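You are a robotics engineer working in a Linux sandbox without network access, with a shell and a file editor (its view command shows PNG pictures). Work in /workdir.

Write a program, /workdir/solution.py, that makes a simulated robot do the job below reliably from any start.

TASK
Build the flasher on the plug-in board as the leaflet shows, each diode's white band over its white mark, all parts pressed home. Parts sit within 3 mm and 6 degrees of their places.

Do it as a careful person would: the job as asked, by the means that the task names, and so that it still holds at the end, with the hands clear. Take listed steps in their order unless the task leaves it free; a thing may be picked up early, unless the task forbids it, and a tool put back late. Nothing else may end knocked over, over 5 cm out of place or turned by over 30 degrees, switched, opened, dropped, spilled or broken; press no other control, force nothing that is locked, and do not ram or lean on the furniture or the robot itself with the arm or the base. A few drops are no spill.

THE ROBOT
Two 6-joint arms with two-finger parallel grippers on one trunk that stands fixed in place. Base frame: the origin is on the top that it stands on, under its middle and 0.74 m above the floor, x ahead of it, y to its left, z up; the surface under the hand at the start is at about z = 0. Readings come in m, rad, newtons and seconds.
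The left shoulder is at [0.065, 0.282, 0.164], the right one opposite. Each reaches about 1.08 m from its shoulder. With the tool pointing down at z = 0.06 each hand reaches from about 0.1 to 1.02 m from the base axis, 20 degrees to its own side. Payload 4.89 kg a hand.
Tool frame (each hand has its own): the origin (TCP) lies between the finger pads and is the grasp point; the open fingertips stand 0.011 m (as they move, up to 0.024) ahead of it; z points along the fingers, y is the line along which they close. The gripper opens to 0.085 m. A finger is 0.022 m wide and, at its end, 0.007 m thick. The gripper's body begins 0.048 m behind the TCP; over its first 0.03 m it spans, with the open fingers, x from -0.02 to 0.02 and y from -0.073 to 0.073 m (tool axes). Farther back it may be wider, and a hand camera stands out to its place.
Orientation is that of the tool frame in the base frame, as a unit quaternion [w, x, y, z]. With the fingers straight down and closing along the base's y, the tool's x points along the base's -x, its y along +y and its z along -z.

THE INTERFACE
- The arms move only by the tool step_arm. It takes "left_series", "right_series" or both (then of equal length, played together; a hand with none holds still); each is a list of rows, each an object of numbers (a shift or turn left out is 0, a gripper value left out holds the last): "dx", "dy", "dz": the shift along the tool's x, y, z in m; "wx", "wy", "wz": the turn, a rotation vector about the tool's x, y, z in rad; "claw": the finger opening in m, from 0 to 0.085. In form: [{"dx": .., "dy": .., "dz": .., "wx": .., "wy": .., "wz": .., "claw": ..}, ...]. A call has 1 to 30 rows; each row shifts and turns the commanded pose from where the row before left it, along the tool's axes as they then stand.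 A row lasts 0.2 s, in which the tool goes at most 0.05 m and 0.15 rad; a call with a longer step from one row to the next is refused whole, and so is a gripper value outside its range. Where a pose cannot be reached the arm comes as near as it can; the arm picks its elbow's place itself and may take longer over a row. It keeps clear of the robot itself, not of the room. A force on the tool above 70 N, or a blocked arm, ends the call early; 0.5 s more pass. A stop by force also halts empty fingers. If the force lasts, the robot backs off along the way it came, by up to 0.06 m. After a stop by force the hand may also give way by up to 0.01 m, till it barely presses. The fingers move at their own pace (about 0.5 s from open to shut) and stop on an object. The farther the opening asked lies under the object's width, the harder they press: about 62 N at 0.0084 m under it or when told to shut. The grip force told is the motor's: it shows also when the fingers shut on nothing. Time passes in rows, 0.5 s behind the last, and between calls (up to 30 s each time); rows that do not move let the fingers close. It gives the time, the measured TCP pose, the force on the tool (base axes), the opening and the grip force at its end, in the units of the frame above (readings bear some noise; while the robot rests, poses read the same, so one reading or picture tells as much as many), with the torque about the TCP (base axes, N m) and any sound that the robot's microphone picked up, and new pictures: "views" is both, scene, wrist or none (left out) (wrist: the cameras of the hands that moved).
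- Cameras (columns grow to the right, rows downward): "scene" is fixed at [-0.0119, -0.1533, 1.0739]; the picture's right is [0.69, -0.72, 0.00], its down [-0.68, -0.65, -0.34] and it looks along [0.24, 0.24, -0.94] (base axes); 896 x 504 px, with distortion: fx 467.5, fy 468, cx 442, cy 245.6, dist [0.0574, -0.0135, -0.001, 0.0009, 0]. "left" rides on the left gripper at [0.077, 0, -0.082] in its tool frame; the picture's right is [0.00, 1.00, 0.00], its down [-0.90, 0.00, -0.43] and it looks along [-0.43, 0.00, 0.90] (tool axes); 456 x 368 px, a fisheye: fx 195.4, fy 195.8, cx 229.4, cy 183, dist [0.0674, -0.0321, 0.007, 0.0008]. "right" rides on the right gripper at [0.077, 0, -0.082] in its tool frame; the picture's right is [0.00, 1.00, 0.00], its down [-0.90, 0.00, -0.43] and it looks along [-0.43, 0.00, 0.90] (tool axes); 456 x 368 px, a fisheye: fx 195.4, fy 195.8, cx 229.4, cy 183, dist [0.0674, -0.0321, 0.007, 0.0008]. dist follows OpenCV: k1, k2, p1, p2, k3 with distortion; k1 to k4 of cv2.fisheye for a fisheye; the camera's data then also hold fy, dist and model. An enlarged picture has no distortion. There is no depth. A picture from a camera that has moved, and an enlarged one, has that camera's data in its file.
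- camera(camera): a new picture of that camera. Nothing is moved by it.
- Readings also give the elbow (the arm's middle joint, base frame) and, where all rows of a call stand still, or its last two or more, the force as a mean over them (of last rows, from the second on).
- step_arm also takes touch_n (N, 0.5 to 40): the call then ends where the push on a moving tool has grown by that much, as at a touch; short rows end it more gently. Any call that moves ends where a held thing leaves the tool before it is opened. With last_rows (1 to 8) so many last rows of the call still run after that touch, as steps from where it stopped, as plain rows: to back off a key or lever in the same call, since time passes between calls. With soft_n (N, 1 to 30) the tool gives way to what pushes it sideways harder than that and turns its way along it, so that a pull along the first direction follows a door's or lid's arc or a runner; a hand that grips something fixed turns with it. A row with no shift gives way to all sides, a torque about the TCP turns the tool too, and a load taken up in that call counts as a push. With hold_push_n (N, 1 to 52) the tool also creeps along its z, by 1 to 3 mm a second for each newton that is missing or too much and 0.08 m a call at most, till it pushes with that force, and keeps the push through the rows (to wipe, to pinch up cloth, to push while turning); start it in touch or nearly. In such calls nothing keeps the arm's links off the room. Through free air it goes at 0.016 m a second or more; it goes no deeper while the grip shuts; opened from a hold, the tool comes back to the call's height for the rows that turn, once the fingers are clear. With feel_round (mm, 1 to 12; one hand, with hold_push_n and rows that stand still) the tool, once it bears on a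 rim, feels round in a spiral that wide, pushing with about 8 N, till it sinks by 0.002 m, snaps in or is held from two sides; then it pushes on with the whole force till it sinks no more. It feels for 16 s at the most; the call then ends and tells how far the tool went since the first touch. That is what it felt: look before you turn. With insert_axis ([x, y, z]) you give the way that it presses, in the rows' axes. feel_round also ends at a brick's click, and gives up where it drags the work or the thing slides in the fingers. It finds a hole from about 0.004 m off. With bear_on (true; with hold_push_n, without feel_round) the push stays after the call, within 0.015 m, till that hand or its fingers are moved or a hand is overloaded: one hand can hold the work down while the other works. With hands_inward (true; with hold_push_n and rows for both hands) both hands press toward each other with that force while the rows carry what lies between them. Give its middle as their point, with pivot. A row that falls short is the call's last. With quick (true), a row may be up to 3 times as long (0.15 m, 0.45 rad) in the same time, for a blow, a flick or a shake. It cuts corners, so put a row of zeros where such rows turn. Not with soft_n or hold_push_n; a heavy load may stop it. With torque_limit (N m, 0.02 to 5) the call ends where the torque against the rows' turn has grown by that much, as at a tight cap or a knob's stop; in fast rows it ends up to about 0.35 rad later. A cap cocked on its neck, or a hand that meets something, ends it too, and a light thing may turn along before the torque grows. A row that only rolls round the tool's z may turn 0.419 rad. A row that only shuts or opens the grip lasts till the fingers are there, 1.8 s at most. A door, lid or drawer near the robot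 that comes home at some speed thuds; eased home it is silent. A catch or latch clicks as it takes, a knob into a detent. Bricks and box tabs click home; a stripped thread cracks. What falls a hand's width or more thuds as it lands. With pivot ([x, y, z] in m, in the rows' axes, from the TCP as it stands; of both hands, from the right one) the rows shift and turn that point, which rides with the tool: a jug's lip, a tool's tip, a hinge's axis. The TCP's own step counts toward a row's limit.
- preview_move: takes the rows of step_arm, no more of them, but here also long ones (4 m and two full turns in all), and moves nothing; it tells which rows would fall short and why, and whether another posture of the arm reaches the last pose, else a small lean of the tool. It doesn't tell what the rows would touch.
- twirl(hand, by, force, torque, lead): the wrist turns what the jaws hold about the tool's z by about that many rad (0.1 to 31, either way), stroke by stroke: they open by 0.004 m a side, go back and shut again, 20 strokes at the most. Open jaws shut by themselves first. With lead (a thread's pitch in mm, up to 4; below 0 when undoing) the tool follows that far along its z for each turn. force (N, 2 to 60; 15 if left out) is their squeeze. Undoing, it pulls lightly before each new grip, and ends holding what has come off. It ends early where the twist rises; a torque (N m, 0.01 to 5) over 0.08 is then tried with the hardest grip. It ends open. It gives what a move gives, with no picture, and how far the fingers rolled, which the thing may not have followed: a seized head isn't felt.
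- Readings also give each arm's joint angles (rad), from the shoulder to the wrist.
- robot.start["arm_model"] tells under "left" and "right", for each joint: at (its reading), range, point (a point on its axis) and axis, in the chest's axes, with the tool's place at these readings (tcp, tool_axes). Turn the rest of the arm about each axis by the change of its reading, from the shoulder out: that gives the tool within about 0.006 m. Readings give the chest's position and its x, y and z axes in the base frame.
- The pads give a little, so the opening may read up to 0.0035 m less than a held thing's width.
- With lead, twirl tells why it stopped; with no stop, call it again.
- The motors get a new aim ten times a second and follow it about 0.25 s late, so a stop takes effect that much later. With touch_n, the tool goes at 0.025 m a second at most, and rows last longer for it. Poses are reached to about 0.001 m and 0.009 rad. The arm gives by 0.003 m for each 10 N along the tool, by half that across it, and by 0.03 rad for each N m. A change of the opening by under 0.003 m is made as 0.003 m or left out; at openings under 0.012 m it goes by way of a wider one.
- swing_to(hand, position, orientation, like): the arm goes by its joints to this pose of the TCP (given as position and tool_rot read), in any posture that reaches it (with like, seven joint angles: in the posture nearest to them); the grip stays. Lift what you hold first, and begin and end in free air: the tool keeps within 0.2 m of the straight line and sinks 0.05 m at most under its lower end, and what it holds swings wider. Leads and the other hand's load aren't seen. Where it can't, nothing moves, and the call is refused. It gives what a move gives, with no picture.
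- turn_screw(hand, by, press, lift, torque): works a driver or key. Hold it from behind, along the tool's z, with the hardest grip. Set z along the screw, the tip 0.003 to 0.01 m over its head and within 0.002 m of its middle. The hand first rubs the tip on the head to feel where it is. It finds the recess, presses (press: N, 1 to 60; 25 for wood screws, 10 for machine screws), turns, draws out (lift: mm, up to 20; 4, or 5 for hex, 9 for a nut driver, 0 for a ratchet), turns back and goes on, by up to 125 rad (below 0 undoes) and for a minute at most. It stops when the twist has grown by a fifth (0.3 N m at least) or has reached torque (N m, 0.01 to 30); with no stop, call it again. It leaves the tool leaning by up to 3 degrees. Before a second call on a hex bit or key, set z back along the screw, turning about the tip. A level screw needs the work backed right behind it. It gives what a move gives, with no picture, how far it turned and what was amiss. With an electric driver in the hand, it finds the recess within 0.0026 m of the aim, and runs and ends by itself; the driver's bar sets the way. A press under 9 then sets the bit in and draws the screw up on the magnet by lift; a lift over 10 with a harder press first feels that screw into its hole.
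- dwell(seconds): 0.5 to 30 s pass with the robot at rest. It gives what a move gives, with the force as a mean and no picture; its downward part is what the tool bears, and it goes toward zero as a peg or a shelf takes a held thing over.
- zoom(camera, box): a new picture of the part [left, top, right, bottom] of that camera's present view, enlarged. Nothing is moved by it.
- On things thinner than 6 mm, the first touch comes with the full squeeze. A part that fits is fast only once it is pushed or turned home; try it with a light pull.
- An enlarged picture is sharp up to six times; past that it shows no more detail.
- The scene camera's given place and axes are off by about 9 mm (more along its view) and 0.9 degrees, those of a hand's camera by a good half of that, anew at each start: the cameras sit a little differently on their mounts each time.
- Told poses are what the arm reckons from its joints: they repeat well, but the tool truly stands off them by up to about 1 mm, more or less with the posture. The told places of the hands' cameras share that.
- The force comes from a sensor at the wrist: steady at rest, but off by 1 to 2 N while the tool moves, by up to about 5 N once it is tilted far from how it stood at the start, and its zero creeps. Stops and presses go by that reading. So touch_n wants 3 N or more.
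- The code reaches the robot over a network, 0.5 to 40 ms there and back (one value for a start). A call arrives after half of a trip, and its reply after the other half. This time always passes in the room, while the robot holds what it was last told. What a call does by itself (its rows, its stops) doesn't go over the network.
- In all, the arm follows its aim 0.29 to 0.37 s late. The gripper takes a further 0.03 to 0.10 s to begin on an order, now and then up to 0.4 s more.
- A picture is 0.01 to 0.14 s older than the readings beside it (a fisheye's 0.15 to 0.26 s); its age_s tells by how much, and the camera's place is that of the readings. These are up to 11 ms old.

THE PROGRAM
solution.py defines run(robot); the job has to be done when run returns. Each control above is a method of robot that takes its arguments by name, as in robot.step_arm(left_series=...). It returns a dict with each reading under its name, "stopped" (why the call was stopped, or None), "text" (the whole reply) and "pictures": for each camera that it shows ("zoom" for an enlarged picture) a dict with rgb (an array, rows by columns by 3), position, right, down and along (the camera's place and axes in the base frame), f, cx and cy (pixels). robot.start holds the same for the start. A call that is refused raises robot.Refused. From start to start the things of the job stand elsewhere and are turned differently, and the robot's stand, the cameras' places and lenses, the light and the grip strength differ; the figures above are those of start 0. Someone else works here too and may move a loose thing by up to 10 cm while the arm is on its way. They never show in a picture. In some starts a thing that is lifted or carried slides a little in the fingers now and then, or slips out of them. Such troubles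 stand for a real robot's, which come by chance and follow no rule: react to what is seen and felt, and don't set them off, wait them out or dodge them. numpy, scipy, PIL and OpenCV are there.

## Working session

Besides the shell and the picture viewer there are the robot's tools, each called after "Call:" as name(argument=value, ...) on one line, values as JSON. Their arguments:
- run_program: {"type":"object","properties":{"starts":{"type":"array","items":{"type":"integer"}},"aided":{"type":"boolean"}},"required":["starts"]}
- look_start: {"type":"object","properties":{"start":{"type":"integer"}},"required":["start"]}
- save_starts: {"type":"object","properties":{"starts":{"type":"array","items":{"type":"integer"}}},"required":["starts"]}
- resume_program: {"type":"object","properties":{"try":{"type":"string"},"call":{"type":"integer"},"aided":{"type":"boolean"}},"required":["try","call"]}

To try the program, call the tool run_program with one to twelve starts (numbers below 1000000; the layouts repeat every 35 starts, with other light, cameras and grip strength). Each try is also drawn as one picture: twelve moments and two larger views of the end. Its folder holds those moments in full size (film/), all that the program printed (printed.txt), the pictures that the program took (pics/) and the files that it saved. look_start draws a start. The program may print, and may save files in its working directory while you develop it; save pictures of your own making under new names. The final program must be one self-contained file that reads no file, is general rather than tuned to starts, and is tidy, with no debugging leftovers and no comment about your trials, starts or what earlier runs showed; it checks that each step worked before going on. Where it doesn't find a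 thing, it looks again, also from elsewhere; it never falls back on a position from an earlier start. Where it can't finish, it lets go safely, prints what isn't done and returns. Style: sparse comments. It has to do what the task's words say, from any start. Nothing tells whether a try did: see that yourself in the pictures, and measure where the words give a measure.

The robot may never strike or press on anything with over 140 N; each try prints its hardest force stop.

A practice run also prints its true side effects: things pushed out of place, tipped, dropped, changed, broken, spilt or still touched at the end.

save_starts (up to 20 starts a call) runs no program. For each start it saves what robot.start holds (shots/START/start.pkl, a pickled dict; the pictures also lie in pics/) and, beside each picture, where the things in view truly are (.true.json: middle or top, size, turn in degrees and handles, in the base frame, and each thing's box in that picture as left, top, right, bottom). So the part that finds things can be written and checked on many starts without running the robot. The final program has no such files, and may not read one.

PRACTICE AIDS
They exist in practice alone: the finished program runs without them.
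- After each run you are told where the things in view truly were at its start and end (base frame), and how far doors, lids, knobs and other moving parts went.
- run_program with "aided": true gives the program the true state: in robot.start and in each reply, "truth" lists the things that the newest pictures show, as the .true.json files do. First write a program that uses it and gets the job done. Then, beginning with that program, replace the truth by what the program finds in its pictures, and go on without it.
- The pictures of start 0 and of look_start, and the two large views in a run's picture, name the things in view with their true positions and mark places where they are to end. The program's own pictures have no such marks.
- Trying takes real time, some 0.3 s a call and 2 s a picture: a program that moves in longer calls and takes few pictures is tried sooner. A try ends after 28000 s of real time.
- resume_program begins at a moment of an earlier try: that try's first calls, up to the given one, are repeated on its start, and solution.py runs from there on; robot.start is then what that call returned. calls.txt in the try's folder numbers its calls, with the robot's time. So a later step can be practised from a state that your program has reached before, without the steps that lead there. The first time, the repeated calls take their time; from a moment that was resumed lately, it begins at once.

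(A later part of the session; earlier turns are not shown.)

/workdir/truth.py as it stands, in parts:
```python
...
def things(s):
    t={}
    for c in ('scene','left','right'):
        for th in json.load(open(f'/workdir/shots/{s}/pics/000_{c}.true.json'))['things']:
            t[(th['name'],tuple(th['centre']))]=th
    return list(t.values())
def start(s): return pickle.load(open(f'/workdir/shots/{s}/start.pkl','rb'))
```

View /workdir/v/a.png

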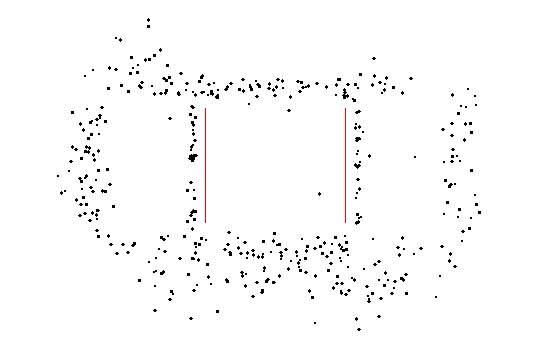

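```bash
cd /workdir && ls && cat build.py && wc -l src/*
```

```text
ba.py
ba2.py
base.py
build.py
dev
g.py
kin.py
m.py
mont.py
pics
runs
sh.py
shots
sol.py
solution.py
src
start0
truth.py
v
import sys,glob
# build.py [dev files...]: concatenates src/*.py (+ dev files) into solution.py
s=''.join(open(f).read() for f in sorted(glob.glob('/workdir/src/*.py')))
open('/workdir/sol.py','w').write(s)
if len(sys.argv)>1 and sys.argv[1]=='-n': sys.exit()
for f in sys.argv[1:]: s+='\n\n'+open('/workdir/dev/'+f+'.py').read()
open('/workdir/solution.py','w').write(s.rstrip()+'\n')
   49 src/10_head.py
  201 src/20_geom.py
  145 src/30_arm.py
  129 src/40_view.py
  139 src/60_hand.py
  663 total
```

```bash
cd /workdir && cat src/10_head.py src/20_geom.py src/30_arm.py
```

```text
"""Builds the flasher: one hand picks each part up, the other takes it by its top and plugs it in."""
import itertools

import cv2
import numpy as np
from scipy.optimize import least_squares
from scipy.spatial.transform import Rotation

MM = 1e-3
HANDS = ("left", "right")
OTHER = {"left": "right", "right": "left"}
X, Y, Z = np.eye(3)
RNG = np.random.default_rng(0)

# The board's frame: origin in the middle of its top, x toward the +9 V rail, y to the left.
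BOARD_SIZE = np.array([230, 280, 22.5]) * MM
HOLDER_SIZE = np.array([236, 118, 20]) * MM
LEAFLET_SIZE = np.array([2, 420, 297]) * MM
LEAFLET_LEAN = np.radians(27)

# The leaflet's steps: colour, place on the board (mm) and the turn of the part's long axis (degrees).
STEPS = [
    [("white", -46, 0, 90), ("white", -96, 48, 90), ("white", -96, -48, 90)],
    [("black", -62, 107.5, 0), ("black", -62, -92.5, 0)],
    [("orange", -18, 62, 90), ("orange", -18, -62, 90)],
    [("green", 18, -100, 0), ("red", 18, 100, 0)],
    [("blue", 68, 35, 0), ("blue", 68, -35, 0)],
    [("beige", 68, 100, 0), ("beige", 68, -100, 0)],
]
NAMES = {"white": "link plug", "black": "transistor", "orange": "capacitor", "green": "green diode",
         "red": "red diode", "blue": "blue resistor", "beige": "beige resistor"}
DIODES = ("green", "red")

# A part's frame: origin in the middle of its body, x along it, pins toward -z, a diode's band toward -x.
PIN_LENGTH, PIN_RADIUS = 16 * MM, 2 * MM


def half_size(colour):
    return np.array([17, 15, 12.5] if colour == "black" else [19, 9, 12.5]) * MM


def pin_places(colour):
    return np.array([(-11, -7.5), (11, -7.5), (0, 7.5)] if colour == "black" else [(-9.5, 0), (9.5, 0)]) * MM


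class Setback(Exception):
    """A step that did not work and may be tried again."""


# ---------------------------------------------------------------- poses and solids

def pose(turn=np.eye(3), place=np.zeros(3)):
    turn, place = np.asarray(turn, float), np.asarray(place, float)
    T = np.zeros(np.broadcast_shapes(turn.shape[:-2], place.shape[:-1]) + (4, 4))
    T[..., :3, :3], T[..., :3, 3], T[..., 3, 3] = turn, place, 1
    return T


def shift(place):
    return pose(place=place)


def rotation(vector):
    vector = np.array(vector, float)
    return Rotation.from_rotvec(vector.reshape(-1, 3)).as_matrix().reshape(vector.shape[:-1] + (3, 3))


def about(axis, angle):
    return rotation(np.asarray(angle, float)[..., None] * axis)


def rotvec(turn):
    return Rotation.from_matrix(np.array(turn).reshape(-1, 3, 3)).as_rotvec().reshape(turn.shape[:-2] + (3,))


def nudge(six):
    return pose(rotation(six[..., 3:]), six[..., :3])


def inverse(T):
    back = np.swapaxes(T[..., :3, :3], -1, -2)
    return pose(back, -(back @ T[..., :3, 3:])[..., 0])


def carry(T, points):
    """Points (n, 3) moved by poses (..., 4, 4)."""
    return points @ np.swapaxes(T[..., :3, :3], -1, -2) + T[..., None, :3, 3]


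def unit(v):
    return v / np.maximum(np.linalg.norm(v, axis=-1, keepdims=True), 1e-12)


def axes_from(z, x):
    z, x = np.broadcast_arrays(unit(np.asarray(z, float)), np.asarray(x, float))
    y = unit(np.cross(z, x))
    return np.stack([np.cross(y, z), y, z], -1)


def apart(A, B):
    """Distance and angle between poses."""
    trace = (A[..., :3, :3] * B[..., :3, :3]).sum((-1, -2))
    return np.linalg.norm(A[..., :3, 3] - B[..., :3, 3], axis=-1), np.arccos(np.clip((trace - 1) / 2, -1, 1))


def between(A, B, share):
    share = np.asarray(share, float)[..., None]
    turn = A[:3, :3] @ rotation(share * rotvec(A[:3, :3].T @ B[:3, :3]))
    return pose(turn, A[:3, 3] + share * (B[:3, 3] - A[:3, 3]))


def grid(*ranges):
    return np.stack(np.meshgrid(*ranges, indexing="ij"), -1).reshape(-1, len(ranges))


# A solid is a rounded box, held as one row: middle (3), axes (9), half size (3), radius of the rounding.

def box(low, high):
    low, high = np.minimum(low, high), np.maximum(low, high)
    return np.r_[(low + high) / 2, np.eye(3).ravel(), (high - low) / 2, 0][None]


def box_mm(x, y, z):
    return box(*np.array([x, y, z]).T * MM)


def balls(start, end, radius, count):
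    share = np.linspace(0, 1, count)[:, None]
    middles = np.asarray(start, float)[..., None, :] * (1 - share) + np.asarray(end, float)[..., None, :] * share
    rest = np.broadcast_to(np.r_[np.eye(3).ravel(), 0, 0, 0, radius], middles.shape[:-1] + (13,))
    return np.concatenate([middles, rest], -1)


def join(*groups):
    lead = np.broadcast_shapes(*(g.shape[:-2] for g in groups))
    return np.concatenate([np.broadcast_to(g, lead + g.shape[-2:]) for g in groups], -2)


def placed(T, solids):
    turned = T[..., None, :3, :3] @ solids[:, 3:12].reshape(-1, 3, 3)
    lead = turned.shape[:-2]
    return np.concatenate([carry(T, solids[:, :3]), turned.reshape(lead + (9,)),
                           np.broadcast_to(solids[:, 12:], lead + (4,))], -1)


def point_gaps(points, solids):
    """Distances (..., k) from points to the surfaces of k solids."""
    axes = solids[:, 3:12].reshape(-1, 3, 3)
    local = points @ axes.transpose(1, 0, 2).reshape(3, -1) - np.einsum("ki,kij->kj", solids[:, :3], axes).ravel()
    out = np.abs(local.reshape(points.shape[:-1] + (-1, 3))) - solids[:, 12:15]
    inside = np.minimum(np.maximum(np.maximum(out[..., 0], out[..., 1]), out[..., 2]), 0)
    np.maximum(out, 0, out=out)
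    return np.sqrt(np.einsum("...i,...i", out, out)) + inside - solids[:, 15]


def box_gaps(a, b):
    """Lower bound of the distance between paired solids, by separating axes."""
    A, B = a[:, 3:12].reshape(-1, 3, 3), b[:, 3:12].reshape(-1, 3, 3)
    R = A.transpose(0, 2, 1) @ B
    t = np.einsum("nij,ni->nj", A, b[:, :3] - a[:, :3])
    own, other = np.broadcast_to(np.eye(3), R.shape), R.transpose(0, 2, 1)
    crossed = np.cross(own[:, :, None], other[:, None, :]).reshape(-1, 9, 3)
    corner = t - np.clip(t, -a[:, 12:15], a[:, 12:15])
    axes = np.concatenate([own, other, crossed, corner[:, None]], 1)
    length = np.linalg.norm(axes, axis=-1)
    gap = np.abs(axes @ t[..., None]) - np.abs(axes) @ a[:, 12:15, None] - np.abs(axes @ R) @ b[:, 12:15, None]
    return np.where(length > 1e-6, gap[..., 0] / np.maximum(length, 1e-6), -1).max(1) - a[:, 15] - b[:, 15]


def clearance(moving, fixed, enough=0.03):
    """Least gap (...) between solids (..., n) and fixed solids, counted up to `enough`."""
    lead, moving = moving.shape[:-2], moving.reshape((-1,) + moving.shape[-2:])
    least = np.full(len(moving), float(enough))
    if not len(moving) or not len(fixed):
        return least.reshape(lead)
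    reach = np.linalg.norm(moving[..., 12:15], axis=-1) + moving[..., 15]
    middle = moving[..., :3].mean(0)
    spread = (np.linalg.norm(moving[..., :3] - middle, axis=-1) + reach).max(0)
    near = point_gaps(middle, fixed) - spread[:, None] < enough
    if near.any():
        rows = near.any(1)
        moving, reach, fixed = moving[:, rows], reach[:, rows], fixed[near.any(0)]
        gaps = point_gaps(moving[..., :3], fixed) - reach[..., None]
        i, j, k = np.nonzero((gaps < enough) & moving[..., 12:15].any(-1)[..., None])
        gaps[i, j, k] = np.maximum(gaps[i, j, k], box_gaps(moving[i, j], fixed[k]))
        least = np.minimum(least, gaps.min((1, 2)))
    return least.reshape(lead)


def first_hit(origins, rays, solids):
    """How far along each ray (in its own length) the first solid lies."""
    hit = np.full(rays.shape[:-1], np.inf, np.float32)
    for solid in solids:
        if solid[15]:
            to = solid[:3] - origins
            length, along = (rays * rays).sum(-1), (rays * to).sum(-1)
            inside = along ** 2 - length * ((to * to).sum(-1) - solid[15] ** 2)
            t = np.where(inside > 0, (along - np.sqrt(np.abs(inside))) / length, np.inf)
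        else:
            axes = solid[3:12].reshape(3, 3)
            slope = 1 / (rays @ axes + 1e-12)
            mid, wide = ((solid[:3] - origins) @ axes) * slope, solid[12:15] * np.abs(slope)
            low, high = mid - wide, mid + wide
            t = np.maximum(np.maximum(low[..., 0], low[..., 1]), low[..., 2])
            t[t > np.minimum(np.minimum(high[..., 0], high[..., 1]), high[..., 2])] = np.inf
        hit = np.where((t > 0) & (t < hit), t, hit)
    return hit


def part_solids(colour):
    half = half_size(colour)
    solids = [box(-half, half)]
    for x, y in pin_places(colour):
        solids.append(box([x - PIN_RADIUS, y - PIN_RADIUS, -half[2] - PIN_LENGTH],
                          [x + PIN_RADIUS, y + PIN_RADIUS, -half[2]]))
    return join(*solids)


def fingertip(opening):
    """How far the fingertips stand ahead of the TCP."""
    return float(np.interp(opening / MM, [0, 18, 38, 55, 70, 85], [24, 23.8, 22, 19.5, 16, 11])) * MM


def finger_solids(opening):
    tip, y = fingertip(opening) / MM, opening / MM / 2
    return join(*(box_mm((-wide, wide), (side * inner, side * outer), (back, front)) for side in (-1, 1)
                  for wide, inner, outer, back, front in ((11, y, y + 7, tip - 38, tip),
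                                                          (7.5, y + 7, y + 13.5, tip - 38, tip - 6),
                                                          (14, y, y + 30, -50, tip - 38))))


def gripper_solids(opening):
    return join(finger_solids(opening),
                box_mm((-20, 20), (-70, 70), (-105, -43)),
                box_mm((-55, -30), (-16, 16), (-124, -85)),
                box_mm((30, 100), (-15, 15), (-132, -84)),
                balls(-0.125 * Z, -0.265 * Z, 0.043, 6))


def column(x, y, radius, height):
    slab = box([-radius, -0.415 * radius, 0], [radius, 0.415 * radius, height])
    return placed(pose(about(Z, np.arange(4) * np.pi / 4), [x, y, 0]), slab)[:, 0]


TRUNK = join(column(0, 0, 0.051, 0.072),
             box_mm((-120, 74), (-26, 26), (72, 98)),
             box_mm((-120, -50), (-34, 34), (72, 118)),
             balls([-0.002, 0, 0.1], [-0.19, 0, 0.9], 0.022, 30))


# ---------------------------------------------------------------- arms

class Arm:
    """Kinematics and shape of one arm, measured off the told arm model."""

    def __init__(self, start, hand):
        model, joints = start["arm_model"][hand], [0, 1, 3, 4, 5, 6]
        points = np.array(model["point"])[joints] + start["chest position"]
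        axes = np.array(model["axis"])[joints]
        self.side = 1.0 if hand == "left" else -1.0
        self.limits = np.array(model["range"])[joints]
        self.base = points[0]
        self.upper, self.fore = (np.linalg.norm(np.cross(points[k + 1] - points[k], axes[1])) for k in (1, 2))
        self.offsets = (points[1:5] - points[0]) @ axes[1]
        self.wrist = np.linalg.norm(np.cross(points[5] - points[4], axes[5]))
        self.tool = abs((np.array(model["tcp"]) + start["chest position"] - points[4]) @ axes[5])
        self.allowed = np.c_[np.maximum(self.limits[:, 0] + 0.06, [-3, -3, 0.25, -3, 0.3, -4]),
                             np.minimum(self.limits[:, 1] - 0.06, [3, 3, 3, 5, 2.6, 4])]
        self.foot = join(column(*self.base[:2], 0.076, 0.025), column(*self.base[:2], 0.064, 0.235))

    def skeleton(self, q):
        q = np.asarray(q, float)[..., None]
        yaw, bend = -self.side * q[..., 0, :], q[..., 1, :] + q[..., 2, :]
        pitch = bend - q[..., 3, :]
        out, across = np.cos(yaw) * X + np.sin(yaw) * Y, np.cos(yaw) * Y - np.sin(yaw) * X
        elbow = self.base + self.upper * (np.sin(q[..., 1, :]) * out + np.cos(q[..., 1, :]) * Z)
        wrist = elbow + self.fore * (np.sin(bend) * out + np.cos(bend) * Z)
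        link, under = np.cos(pitch) * out - np.sin(pitch) * Z, -np.sin(pitch) * out - np.cos(pitch) * Z
        z = np.sin(q[..., 4, :]) * under - self.side * np.cos(q[..., 4, :]) * across
        x = self.side * np.sin(q[..., 5, :]) * np.cross(z, link) - np.cos(q[..., 5, :]) * link
        place = wrist + self.offsets[3] * across + self.wrist * link + self.tool * z
        return pose(np.stack([x, np.cross(z, x), z], -1), place), across, elbow, wrist, link

    def forward(self, q):
        return self.skeleton(q)[0]

    def solve(self, T, strict=True):
        """Joint angles for tool poses; nan where there are none."""
        x, z = T[..., :3, 0], T[..., :3, 2]
        d = T[..., :3, 3] - self.tool * z - self.base
        with np.errstate(invalid="ignore"):
            radius = np.hypot(d[..., 0], d[..., 1])
            yaw = np.arctan2(d[..., 1], d[..., 0]) - np.arcsin(self.offsets[3] / radius)
            cos, sin = np.cos(yaw), np.sin(yaw)
            q5 = np.arccos(np.clip(self.side * (z[..., 0] * sin - z[..., 1] * cos), -1, 1))
            pitch = np.arctan2(-z[..., 0] * cos - z[..., 1] * sin, -z[..., 2])
            link = np.stack([np.cos(pitch) * cos, np.cos(pitch) * sin, -np.sin(pitch)], -1)
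            out = d[..., 0] * cos + d[..., 1] * sin - self.wrist * np.cos(pitch)
            up = d[..., 2] + self.wrist * np.sin(pitch)
            q3 = np.arccos((out ** 2 + up ** 2 - self.upper ** 2 - self.fore ** 2) / (2 * self.upper * self.fore))
            q2 = np.arctan2(out, up) - np.arctan2(self.fore * np.sin(q3), self.upper + self.fore * np.cos(q3))
            q6 = np.arctan2(self.side * (x * np.cross(z, link)).sum(-1), -(x * link).sum(-1))
            q = np.stack([-self.side * yaw, q2, q3, q2 + q3 - pitch, q5, q6], -1)
            middle = self.limits.mean(1)
            q = middle + (q - middle + np.pi) % (2 * np.pi) - np.pi
            good = np.isfinite(q).all(-1)
            if strict:
                good &= ((q > self.allowed[:, 0]) & (q < self.allowed[:, 1])).all(-1) & (radius > 0.17)
        return np.where(good[..., None], q, np.nan)

    def solids(self, q, hand_solids):
        """The arm's inner links, its forearm, and its wrist with the hand."""
        T, across, elbow, wrist, link = self.skeleton(q)
        inward = -self.side * across
        inner = join(balls(self.base + 0.08 * inward, self.base + 0.15 * inward, 0.064, 3),
                     balls(self.base + 0.138 * inward, elbow + 0.138 * inward, 0.056, 8),
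                     balls(elbow + 0.15 * inward, elbow + 0.01 * inward, 0.066, 4))
        fore = balls(elbow + 0.007 * inward, wrist + 0.007 * inward, 0.046, 9)
        outer = join(balls(wrist - 0.015 * inward, wrist + 0.134 * inward, 0.046, 5),
                     balls(wrist + 0.134 * inward - 0.02 * link, wrist + 0.134 * inward + 0.05 * link, 0.046, 3),
                     placed(T, hand_solids))
        return inner, fore, outer

    def room(self, q, hand_solids, fixed, enough=0.03):
        """Least gap of the arm to fixed solids and to itself."""
        q = np.atleast_2d(q)
        inner, fore, outer = self.solids(q, hand_solids)
        gap = np.minimum(clearance(join(inner, fore, outer), fixed, enough), clearance(outer, self.foot, enough))
        for links, own in ((inner, outer), (fore, outer[:, 8:])):
            local = np.einsum("nlok,nokj->nloj", links[:, :, None, :3] - own[:, None, :, :3],
                              own[..., 3:12].reshape(len(q), -1, 3, 3))
            gaps = np.linalg.norm(np.maximum(np.abs(local) - own[:, None, :, 12:15], 0), axis=-1)
            gap = np.minimum(gap, (gaps - links[:, :, None, 15] - own[:, None, :, 15]).min((1, 2)) + 0.004)
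        return gap

    def steps(self, a, b, shift_step, turn_step):
        """Joint angles from a to b, so close together that the tool's steps keep within these bounds."""
        T = self.forward(np.linspace(a, b, 9))
        way, turn = apart(T[:-1], T[1:])
        count = max(8 * way.max() / shift_step, 8 * turn.max() / turn_step, np.abs(b - a).max() / turn_step)
        return np.linspace(a, b, int(count) + 2)[1:]

    def route(self, start, goal, hand_solids, fixed, margin=0.012):
        """Corners of a free path in joint space, or None."""
        ends = self.room(np.array([start, goal]), hand_solids, fixed) - MM
        places = self.forward(np.array([start, goal]))[:, :3, 3]

        def free(a, b):
            q = self.steps(a, b, 0.015, 0.08)
            T = self.forward(q)
            if not np.isfinite(self.solve(T, strict=False)).all():
                return False
            wrist = T[:, :3, 3] - self.tool * T[:, :3, 2] - self.base
            away = np.linalg.norm(T[:, None, :3, 3] - places, axis=-1)
            need = np.minimum((ends + 0.25 * np.maximum(away - 0.02, 0)).min(1), margin)
            return (np.abs(self.solve(T, strict=False) - q).max() < 0.01 and np.hypot(*wrist[:, :2].T).min() > 0.155
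                    and (self.room(q, hand_solids, fixed, margin + MM) >= need).all())

        if free(start, goal):
            return [start, goal]
        trees = [[(start, None)], [(goal, None)]]
        for attempt in range(300):
            if attempt < 6:
                root = self.forward([start, goal][attempt % 2])
                aim = self.solve(shift(Z * 0.07 * (attempt // 2 + 1)) @ root)
            else:
                share = RNG.uniform(0, 1, 6)
                aim = start * share + goal * (1 - share) + RNG.normal(size=6) * min(0.25 + attempt / 150, 0.9)
                aim = np.clip(aim - [0, 0.1, 0.2, 0.3, 0, 0], *self.allowed.T)
            if not np.isfinite(aim).all() or self.room(aim, hand_solids, fixed)[0] < margin:
                continue
            linked = []
            for tree in trees:
                nearest = sorted(tree, key=lambda node: np.abs(node[0] - aim).sum())[:2]
                parent = next((node for node in nearest if free(node[0], aim)), None)
                if parent:
                    tree.append((aim, parent))
                    linked.append(tree[-1])
            if len(linked) == 2:
                path = []
                for node in (linked[0], linked[1][1]):
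                    path.reverse()
                    while node:
                        path.append(node[0])
                        node = node[1]
                k = 0
                while k < len(path) - 2:
                    if free(path[k], path[k + 2]):
                        del path[k + 1]
                    else:
                        k += 1
                return path
        return None
```

```bash
cd /workdir && cat src/40_view.py src/60_hand.py; cat truth.py m.py
```

```text
# ---------------------------------------------------------------- pictures

class View:
    """A pinhole picture with the pose of its camera."""

    def __init__(self, picture, camera, hand):
        self.rgb, self.camera, self.hand = picture["rgb"], camera, hand
        self.f, self.centre = picture["f"], np.array([picture["cx"], picture["cy"]])
        self.size = np.array(self.rgb.shape[1::-1])

    @property
    def eye(self):
        return self.camera[:3, 3]

    def project(self, points):
        """Pixels and depths of points."""
        local = (points - self.eye) @ self.camera[:3, :3]
        depth = np.maximum(local[..., 2], 1e-3)
        return local[..., :2] * (self.f / depth)[..., None] + self.centre, depth

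    def rays(self, pixels):
        flat = (pixels - self.centre) / self.f
        return np.concatenate([flat, np.ones_like(flat[..., :1])], -1) @ self.camera[:3, :3].T

    def on_level(self, pixels, height):
        rays = self.rays(np.asarray(pixels, float))
        return self.eye + rays * ((height - self.eye[2]) / np.minimum(rays[..., 2:], -1e-3))

    def shows(self, points, border=0):
        pixels = self.project(points)[0]
        return ((pixels >= border) & (pixels <= self.size - 1 - border)).all(-1)

    def sample(self, image, points):
        pixels = self.project(points)[0].astype(np.float32)
        return cv2.remap(image, pixels[..., 0], pixels[..., 1], cv2.INTER_LINEAR, borderMode=cv2.BORDER_REPLICATE)


def told_camera(picture):
    return pose(axes_from(picture["along"], picture["right"]), picture["position"])


def fisheye_pixels(lens, local):
    radius = np.maximum(np.hypot(local[..., 0], local[..., 1]), 1e-9)
    angle = np.arctan2(radius, local[..., 2])
    bent = angle * np.polyval(np.r_[lens["dist"][3::-1], 1], angle ** 2)
    return local[..., :2] * (bent / radius)[..., None] * [lens["f"], lens["fy"]] + [lens["cx"], lens["cy"]]


def slot_pose(slot):
    """Pose of a part that is home, in the board's frame."""
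    colour, x, y, turn = slot
    return pose(about(Z, np.radians(turn)), [x * MM, y * MM, half_size(colour)[2]])


def slot_sockets(slot):
    pins = pin_places(slot[0])
    return carry(slot_pose(slot), np.c_[pins, np.full(len(pins), -half_size(slot[0])[2])])


SOCKETS = np.concatenate([slot_sockets(slot) for step in STEPS for slot in step])


def log_grey(view):
    return np.log(cv2.cvtColor(view.rgb, cv2.COLOR_RGB2GRAY).astype(np.float32) + 20)


def spot_board(view):
    """Rough pose of the board from its pattern of sockets, or None."""
    cell = 2 * MM
    xs, ys = np.arange(-0.1, 0.75, cell), np.arange(-0.65, 0.65, cell)
    points = grid(xs, ys, [BOARD_SIZE[2]]).reshape(len(xs), len(ys), 3)
    grey = view.sample(log_grey(view), points)
    dark = cv2.morphologyEx(grey, cv2.MORPH_BLACKHAT, np.ones((5, 5), np.uint8))
    spots = cv2.morphologyEx(dark, cv2.MORPH_OPEN, np.ones((2, 2), np.uint8)) * view.shows(points)
    spots = cv2.GaussianBlur(cv2.dilate(np.minimum(spots / 0.3, 1), np.ones((3, 3), np.uint8)), (0, 0), 0.8)
    spots -= cv2.blur(spots, (15, 15))
    pad = 70
    padded, best = np.pad(spots, pad), (0.4, None)
    for turn, scale in itertools.product(np.radians(np.arange(-180, 180, 2)), (0.97, 1, 1.03)):
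        cells = np.round(SOCKETS @ about(Z, turn).T * scale / cell).astype(int) + pad
        votes = sum(padded[i:i + len(xs), j:j + len(ys)] for i, j, _ in cells) / len(cells)
        at = np.unravel_index(votes.argmax(), votes.shape)
        if votes[at] > best[0]:
            best = votes[at], pose(about(Z, turn), points[at])
    return best[1]


def find_sockets(view, places, search):
    """Indices and pixels of the sockets whose rims are seen within `search` of these places."""
    cell, grey = 0.25 * MM, log_grey(view)
    ticks = np.arange(-20, 21) * cell
    rim = (np.hypot(*np.meshgrid(ticks, ticks)) - 3 * MM) / (0.5 * MM)
    template = (rim * np.exp(-rim ** 2)).astype(np.float32)
    count = int(search / cell) + 20
    ticks = np.arange(-count, count + 1) * cell
    patch = grid(ticks, ticks, [0]).reshape(len(ticks), len(ticks), 3)
    found, pixels = [], []
    for k in np.nonzero(view.shows(places, 10))[0]:
        match = cv2.matchTemplate(view.sample(grey, places[k] + patch), template, cv2.TM_CCOEFF_NORMED)
        i, j = np.unravel_index(match.argmax(), match.shape)
        if match[i, j] > 0.3 and 0 < i < len(match) - 1 and 0 < j < len(match) - 1:
            fine = [(a - c) / (2 * (a - 2 * b + c) - 1e-9) for a, b, c in (match[i - 1:i + 2, j], match[i, j - 1:j + 2])]
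            found.append(k)
            pixels.append(view.project(places[k] + np.r_[np.add([i, j], fine) - len(match) // 2, 0] * cell)[0])
    return np.array(found, int), np.array(pixels).reshape(-1, 2)


def level_pose(values):
    return pose(about(Z, values[3]), values[:3])


def heading(T):
    return np.arctan2(T[1, 0], T[0, 0])


def match_board(view, board):
    """Sockets seen in a view whose camera is only roughly known, and where the board then seems to be."""
    values = np.r_[board[:3, 3], heading(board)]
    for search in (9 * MM, 4 * MM, 2 * MM):
        found, pixels = find_sockets(view, carry(level_pose(values), SOCKETS), search)
        if len(found) < 10:
            return None
        fit = least_squares(lambda v: (view.project(carry(level_pose(v), SOCKETS[found]))[0] - pixels).ravel(),
                            values, loss="cauchy", f_scale=search / MM / 3, x_scale=[MM, MM, MM, 0.01])
        values = fit.x
    good = np.abs(fit.fun).reshape(-1, 2).max(1) < 1.5
    return (found[good], pixels[good], level_pose(values)) if good.sum() >= 12 else None


# ---------------------------------------------------------------- hands

class Hand:
    """One arm with its gripper and camera. Poses and joint angles here are the true ones, as calibrated."""

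    def __init__(self, robot, name):
        self.robot, self.name, self.arm = robot, name, Arm(robot.start, name)
        self.lens = robot.start["pictures"][name]
        self.offsets = np.zeros(6)
        self.opening, self.load = 0.085, None
        self.read(robot.start)
        self.aim = self.told
        self.told_mount = inverse(self.told) @ told_camera(self.lens)
        self.mount = self.told_mount

    def read(self, reply):
        w, x, y, z = reply[self.name + "_tool_rot"]
        self.told = pose(Rotation.from_quat([x, y, z, w]).as_matrix(), reply[self.name + "_position"])
        self.joints = np.array(reply[self.name + "_joint angles"])[[0, 1, 3, 4, 5, 6]]
        self.told[:3, :3] = self.arm.forward(self.joints)[:3, :3]
        self.force = np.array(reply[self.name + "_force"])
        self.width = reply[self.name + "_gripper_width"]

    def corrected(self, told, joints):
        return self.arm.forward(joints + self.offsets) @ inverse(self.arm.forward(joints)) @ told

    @property
    def q(self):
        return self.joints + self.offsets

    @property
    def tool(self):
        return self.corrected(self.told, self.joints)

    def shape(self, opening=None):
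        """Gripper and load in the tool's frame."""
        solids = gripper_solids(self.opening if opening is None else opening)
        return solids if self.load is None else join(solids, placed(self.load.grip, self.load.shape))

    def solids(self, q=None):
        return join(self.arm.foot, *self.arm.solids(self.q if q is None else q, self.shape()))

    def follow(self, path, claw=None, **options):
        """Sends the arm through these joint angles, a row each. Returns the last reply."""
        aims = self.arm.forward(np.asarray(path) - self.offsets)
        while len(aims):
            gap, angle = apart(self.aim, aims[0])
            lead = int(max(gap / 0.048, angle / 0.145))
            aims = np.concatenate([between(self.aim, aims[0], np.arange(1, lead + 1) / (lead + 1)), aims])
            batch, aims = aims[:30], aims[30:]
            moves = inverse(np.concatenate([self.aim[None], batch[:-1]])) @ batch
            rows = [dict(zip(("dx", "dy", "dz", "wx", "wy", "wz"), map(float, row)))
                    for row in np.c_[moves[:, :3, 3], rotvec(moves[:, :3, :3])]]
            if claw is not None:
                rows[0]["claw"] = self.opening = float(claw)
            reply = self.robot.step_arm(**{self.name + "_series": rows}, **options)
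            self.read(reply)
            gap, angle = apart(batch[-1], self.told)
            if reply["stopped"] or (gap > 0.004 and np.linalg.norm(self.force) < 8) or angle > 0.06:
                self.aim = self.told
                break
            self.aim = batch[-1]
            if gap < 0.002 and np.linalg.norm(self.force) < 5:
                self.aim = between(self.aim, self.told, 0.2)
        return reply

    def travel(self, corners, pace=1.0, claw=None):
        path = np.concatenate([self.arm.steps(a, b, 0.045 * pace, 0.135 * pace) for a, b in zip(corners, corners[1:])])
        last = path[-2] if len(path) > 1 else corners[0]
        path = np.concatenate([path[:-1], [0.3 * last + 0.7 * path[-1]], [path[-1]] * 3])
        reply = self.follow(path, claw)
        return not reply["stopped"] and np.abs(self.q - corners[-1]).max() < 0.05

    def line(self, goal, step=0.02, rest=0, claw=None, **options):
        """Moves the tool straight to a pose."""
        start = self.corrected(self.aim, self.joints)
        gap, angle = apart(start, goal)
        count = int(max(gap / step, angle / 0.1)) + 1
        path = self.arm.solve(between(start, goal, np.minimum(np.arange(1, count + rest + 1) / count, 1)), strict=False)
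        if not np.isfinite(path).all():
            raise Setback("a pose is out of reach")
        return self.follow(path, claw, **options)

    def claw(self, opening):
        self.read(self.robot.step_arm(**{self.name + "_series": [{"claw": float(opening)}]}))
        self.opening = max(opening, self.width)

    def look(self, middle, radius):
        """An enlarged picture of a ball about this point, or None if it lies outside the camera's view."""
        local = carry(inverse(self.tool @ self.mount), middle[None])[0]
        if local[2] < 0.6 * np.linalg.norm(local):
            return None
        flat = local[:2] / local[2]
        reach = radius / local[2] * np.sqrt(1 + flat @ flat)
        sides = np.c_[flat + reach * np.array([(-1, 0), (0, -1), (1, 0), (0, 1)]), np.ones(4)]
        pixels = fisheye_pixels(self.lens, sides)
        height, width = self.lens["rgb"].shape[:2]
        window = np.clip([pixels[0, 0], pixels[1, 1], pixels[2, 0], pixels[3, 1]], 0, [width, height] * 2)
        if min(window[2:] - window[:2]) < 16:
            return None
        picture = self.robot.zoom(camera=self.name, box=[int(round(v)) for v in window])["pictures"]["zoom"]
        told = told_camera(picture) @ inverse(self.told_mount)
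        view = View(picture, self.corrected(told, self.joints) @ self.mount, self)
        view.told, view.joints = told, self.joints
        return view

    def lookouts(self, target, distances, slants, headings=12):
        """Joint angles from which the camera has a point in the open part of its view, with the camera's places."""
        circle = np.arange(headings) * 2 * np.pi / headings
        distance, slant, around, turn, off = grid(distances, np.radians(slants), circle, circle, np.radians([0, 22])).T
        toward = -np.c_[np.sin(slant) * np.cos(around), np.sin(slant) * np.sin(around), np.cos(slant)]
        turns = axes_from(toward, np.c_[np.cos(turn), np.sin(turn), 0 * turn]) @ about(X, -off)
        eyes = target - toward * distance[:, None]
        q = self.arm.solve(pose(turns, eyes) @ inverse(self.mount))
        keep = np.isfinite(q[:, 0]) & ((slant > 0) | (around == 0))
        return q[keep], eyes[keep]


def calibrate(hands, sightings, board):
    """Fits the cameras' mounts, the joints' zeros and the board's pose to the sockets seen."""
    def apply(values):
        for k, hand in enumerate(hands):
            hand.mount = hand.told_mount @ nudge(values[4 + 12 * k:10 + 12 * k])
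            hand.offsets = values[10 + 12 * k:16 + 12 * k]
        for view, _, _ in sightings:
            view.camera = view.hand.corrected(view.told, view.joints) @ view.hand.mount
        return level_pose(values)

    def misses(values):
        sockets = carry(apply(values), SOCKETS)
        seen = [(view.project(sockets[found])[0] - pixels).ravel() for view, found, pixels in sightings]
        return np.concatenate(seen + [0.3 * (values - prior) / spread])

    prior = np.r_[board[:2, 3], BOARD_SIZE[2], heading(board), np.zeros(24)]
    spread = np.r_[1, 1, 0.0005, 1, ([0.006] * 3 + [0.01] * 3 + [0.0015] * 6) * 2]
    fit = least_squares(misses, prior, loss="soft_l1", f_scale=0.5, x_scale=MM)
    return apply(fit.x), np.median(np.abs(fit.fun))


import json,pickle,numpy as np
def things(s):
    t={}
    for c in ('scene','left','right'):
        for th in json.load(open(f'/workdir/shots/{s}/pics/000_{c}.true.json'))['things']:
            t[(th['name'],tuple(th['centre']))]=th
    return list(t.values())
def start(s): return pickle.load(open(f'/workdir/shots/{s}/start.pkl','rb'))
import sys,cv2,numpy as np
# usage: m.py out cols size files...
out=sys.argv[1]; cols=int(sys.argv[2]); S=int(sys.argv[3]); ims=[]
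for f in sys.argv[4:]:
    im=cv2.imread(f); k=S/max(im.shape[:2]); im=cv2.resize(im,None,fx=k,fy=k,interpolation=cv2.INTER_AREA if k<1 else cv2.INTER_CUBIC); cv2.putText(im,f.split('/')[-1][:-4],(3,14),0,0.5,(0,0,255),1); ims.append(im)
H=max(i.shape[0] for i in ims); W=max(i.shape[1] for i in ims); rows=(len(ims)+cols-1)//cols
M=np.zeros((rows*H,cols*W,3),np.uint8)
for i,im in enumerate(ims): M[i//cols*H:i//cols*H+im.shape[0],i%cols*W:i%cols*W+im.shape[1]]=im
cv2.imwrite(out,M)
```

```bash
cd /workdir && ls runs/ && ls runs/009*/ runs/009*/pics | head -70; python3 - <<'E'
from truth import *
for t in things(28): print(t)
E
```

```text
002_start1
004_start28
005_start28
006_start28
007_start21
008_start28
009_start28
010_start28
runs/009_start28/:
calls.txt
film
film.png
log.pkl
log.txt
pics
printed.txt
solution.py

runs/009_start28/pics:
000_left.json
000_left.png
000_right.json
000_right.png
000_scene.json
000_scene.png
006_left.json
006_left.png
007_zoom.json
007_zoom.png
012_left.json
012_left.png
013_zoom.json
013_zoom.png
017_left.json
017_left.png
018_zoom.json
018_zoom.png
019_right.json
019_right.png
020_zoom.json
020_zoom.png
026_left.json
026_left.png
027_zoom.json
027_zoom.png
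028_right.json
028_right.png
029_zoom.json
029_zoom.png
034_right.json
034_right.png
035_zoom.json
035_zoom.png
{'name': 'white link plug', 'centre': [0.138, 0.172, 0.009], 'size': [0.038, 0.018, 0.041], 'yaw': 91.0, 'tilt': 90, 'foot_top_z': [0.0, 0.018]}
{'name': 'beige resistor', 'centre': [0.446, 0.257, 0.009], 'size': [0.018, 0.038, 0.041], 'yaw': 79.0, 'tilt': 90, 'foot_top_z': [0.0, 0.018], 'box': [425, 81, 447, 110]}
{'name': 'red diode', 'centre': [0.17, 0.361, 0.009], 'size': [0.018, 0.038, 0.042], 'yaw': -16.0, 'tilt': 90, 'foot_top_z': [0.0, 0.018]}
{'name': 'orange capacitor', 'centre': [0.423, 0.116, 0.009], 'size': [0.038, 0.018, 0.041], 'yaw': -36.0, 'tilt': 90, 'foot_top_z': [0.0, 0.018], 'box': [387, 52, 417, 87]}
{'name': 'blue resistor', 'centre': [0.317, 0.158, 0.009], 'size': [0.018, 0.038, 0.041], 'yaw': -64.0, 'tilt': 90, 'foot_top_z': [0.0, 0.018], 'box': [402, 13, 434, 51]}
{'name': 'white link plug', 'centre': [0.343, 0.342, 0.009], 'size': [0.038, 0.018, 0.041], 'yaw': -13.0, 'tilt': 90, 'foot_top_z': [0.0, 0.018]}
{'name': 'black transistor', 'centre': [0.048, 0.086, 0.015], 'size': [0.03, 0.034, 0.041], 'yaw': -81.0, 'tilt': 90, 'foot_top_z': [0.0, 0.03]}
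{'name': 'orange capacitor', 'centre': [0.309, -0.175, 0.01], 'size': [0.038, 0.018, 0.041], 'yaw': -100.0, 'tilt': 76, 'foot_top_z': [-0.003, 0.024], 'box': [256, -31, 291, -3]}
{'name': 'blue resistor', 'centre': [0.051, -0.266, 0.009], 'size': [0.018, 0.038, 0.041], 'yaw': -48.0, 'tilt': 90, 'foot_top_z': [0.0, 0.018]}
{'name': 'green diode', 'centre': [0.113, -0.141, 0.009], 'size': [0.018, 0.038, 0.042], 'yaw': 65.0, 'tilt': 90, 'foot_top_z': [0.0, 0.018]}
{'name': 'white link plug', 'centre': [0.238, -0.358, 0.009], 'size': [0.038, 0.018, 0.041], 'yaw': 2.0, 'tilt': 90, 'foot_top_z': [0.0, 0.018], 'box': [145, -47, 177, -29]}
{'name': 'beige resistor', 'centre': [0.437, -0.012, 0.009], 'size': [0.018, 0.038, 0.041], 'yaw': -9.0, 'tilt': 90, 'foot_top_z': [0.0, 0.018], 'box': [343, 48, 375, 80]}
{'name': 'black transistor', 'centre': [0.044, -0.143, 0.015], 'size': [0.03, 0.034, 0.041], 'yaw': 105.0, 'tilt': 90, 'foot_top_z': [0.0, 0.03]}
{'name': 'flasher leaflet', 'centre': [0.581, -0.024, 0.133], 'size': [0.42, 0.193, 0.265], 'yaw': -88.0, 'tilt': 0, 'foot_top_z': [0.0, 0.265], 'box': [234, 75, 457, 299]}
{'name': 'parts holder', 'centre': [0.28, 0.24, 0.01], 'size': [0.118, 0.236, 0.02], 'yaw': -90.0, 'tilt': 0, 'foot_top_z': [0.0, 0.02], 'box': [385, -9, 449, 84]}
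{'name': 'parts holder', 'centre': [0.28, -0.26, 0.01], 'size': [0.118, 0.236, 0.02], 'yaw': -90.0, 'tilt': 0, 'foot_top_z': [0.0, 0.02], 'box': [163, -50, 267, 34]}
```

View /workdir/start0/pics/000_scene.png

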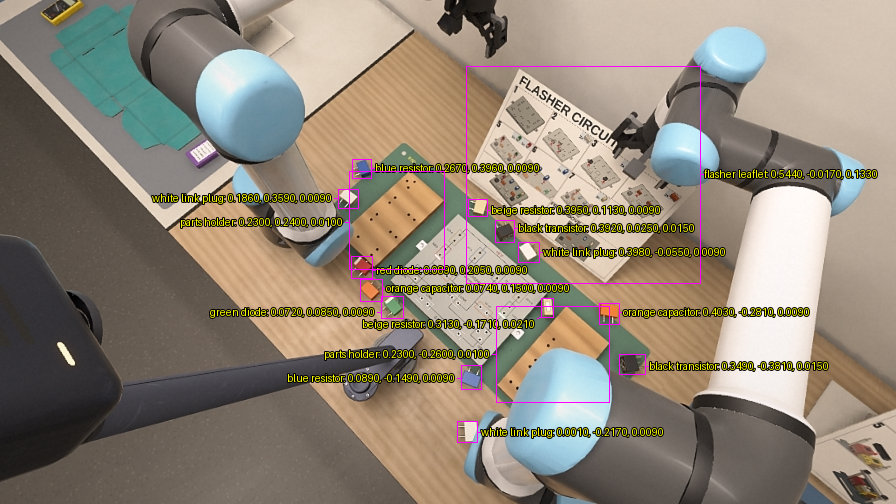

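```bash
cd /workdir && python3 m.py v/a.png 3 400 runs/009_start28/pics/{007,013,018,020,027,029}_zoom.png; python3 - <<'E'
from truth import *
import numpy as np
L=np.array([start(s)['left_position'] for s in range(35)]);R=np.array([start(s)['right_position'] for s in range(35)])
print(L.min(0),L.max(0),R.min(0),R.max(0), np.linalg.norm(L-R,axis=1).min())
print(np.array([start(s)['left_tool_rot'] for s in range(35)]).round(2)[:8].tolist())
print(start(0)['pictures']['left'].keys(), start(0).keys())
E
```

```text
[0.3505 0.1392 0.2423] [0.642  0.8884 0.3466] [ 0.385  -0.4396  0.2475] [0.6541 0.0941 0.3495] 0.36354554047601795
[[0.0, 0.0, 1.0, 0.0], [-0.0, 0.0, 1.0, 0.0], [0.0, 0.0, 1.0, 0.0], [0.0, 0.0, 1.0, 0.0], [0.0, 0.0, 1.0, 0.0], [-0.0, 0.0, 1.0, 0.0], [0.0, 0.0, 1.0, 0.0], [0.0, 0.0, 1.0, 0.0]]
dict_keys(['position', 'right', 'down', 'along', 'f', 'cx', 'cy', 'fy', 'dist', 'model', 'age_s', 'rgb']) dict_keys(['stopped', 'text', 'time_s', 'left_position', 'left_tool_rot', 'left_force', 'left_wrist_torque', 'left_gripper_width', 'left_gripper_force', 'left_joint angles', 'left_elbow', 'right_position', 'right_tool_rot', 'right_force', 'right_wrist_torque', 'right_gripper_width', 'right_gripper_force', 'right_joint angles', 'right_elbow', 'chest position', 'chest axes', 'pictures', 'arm_model'])
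```

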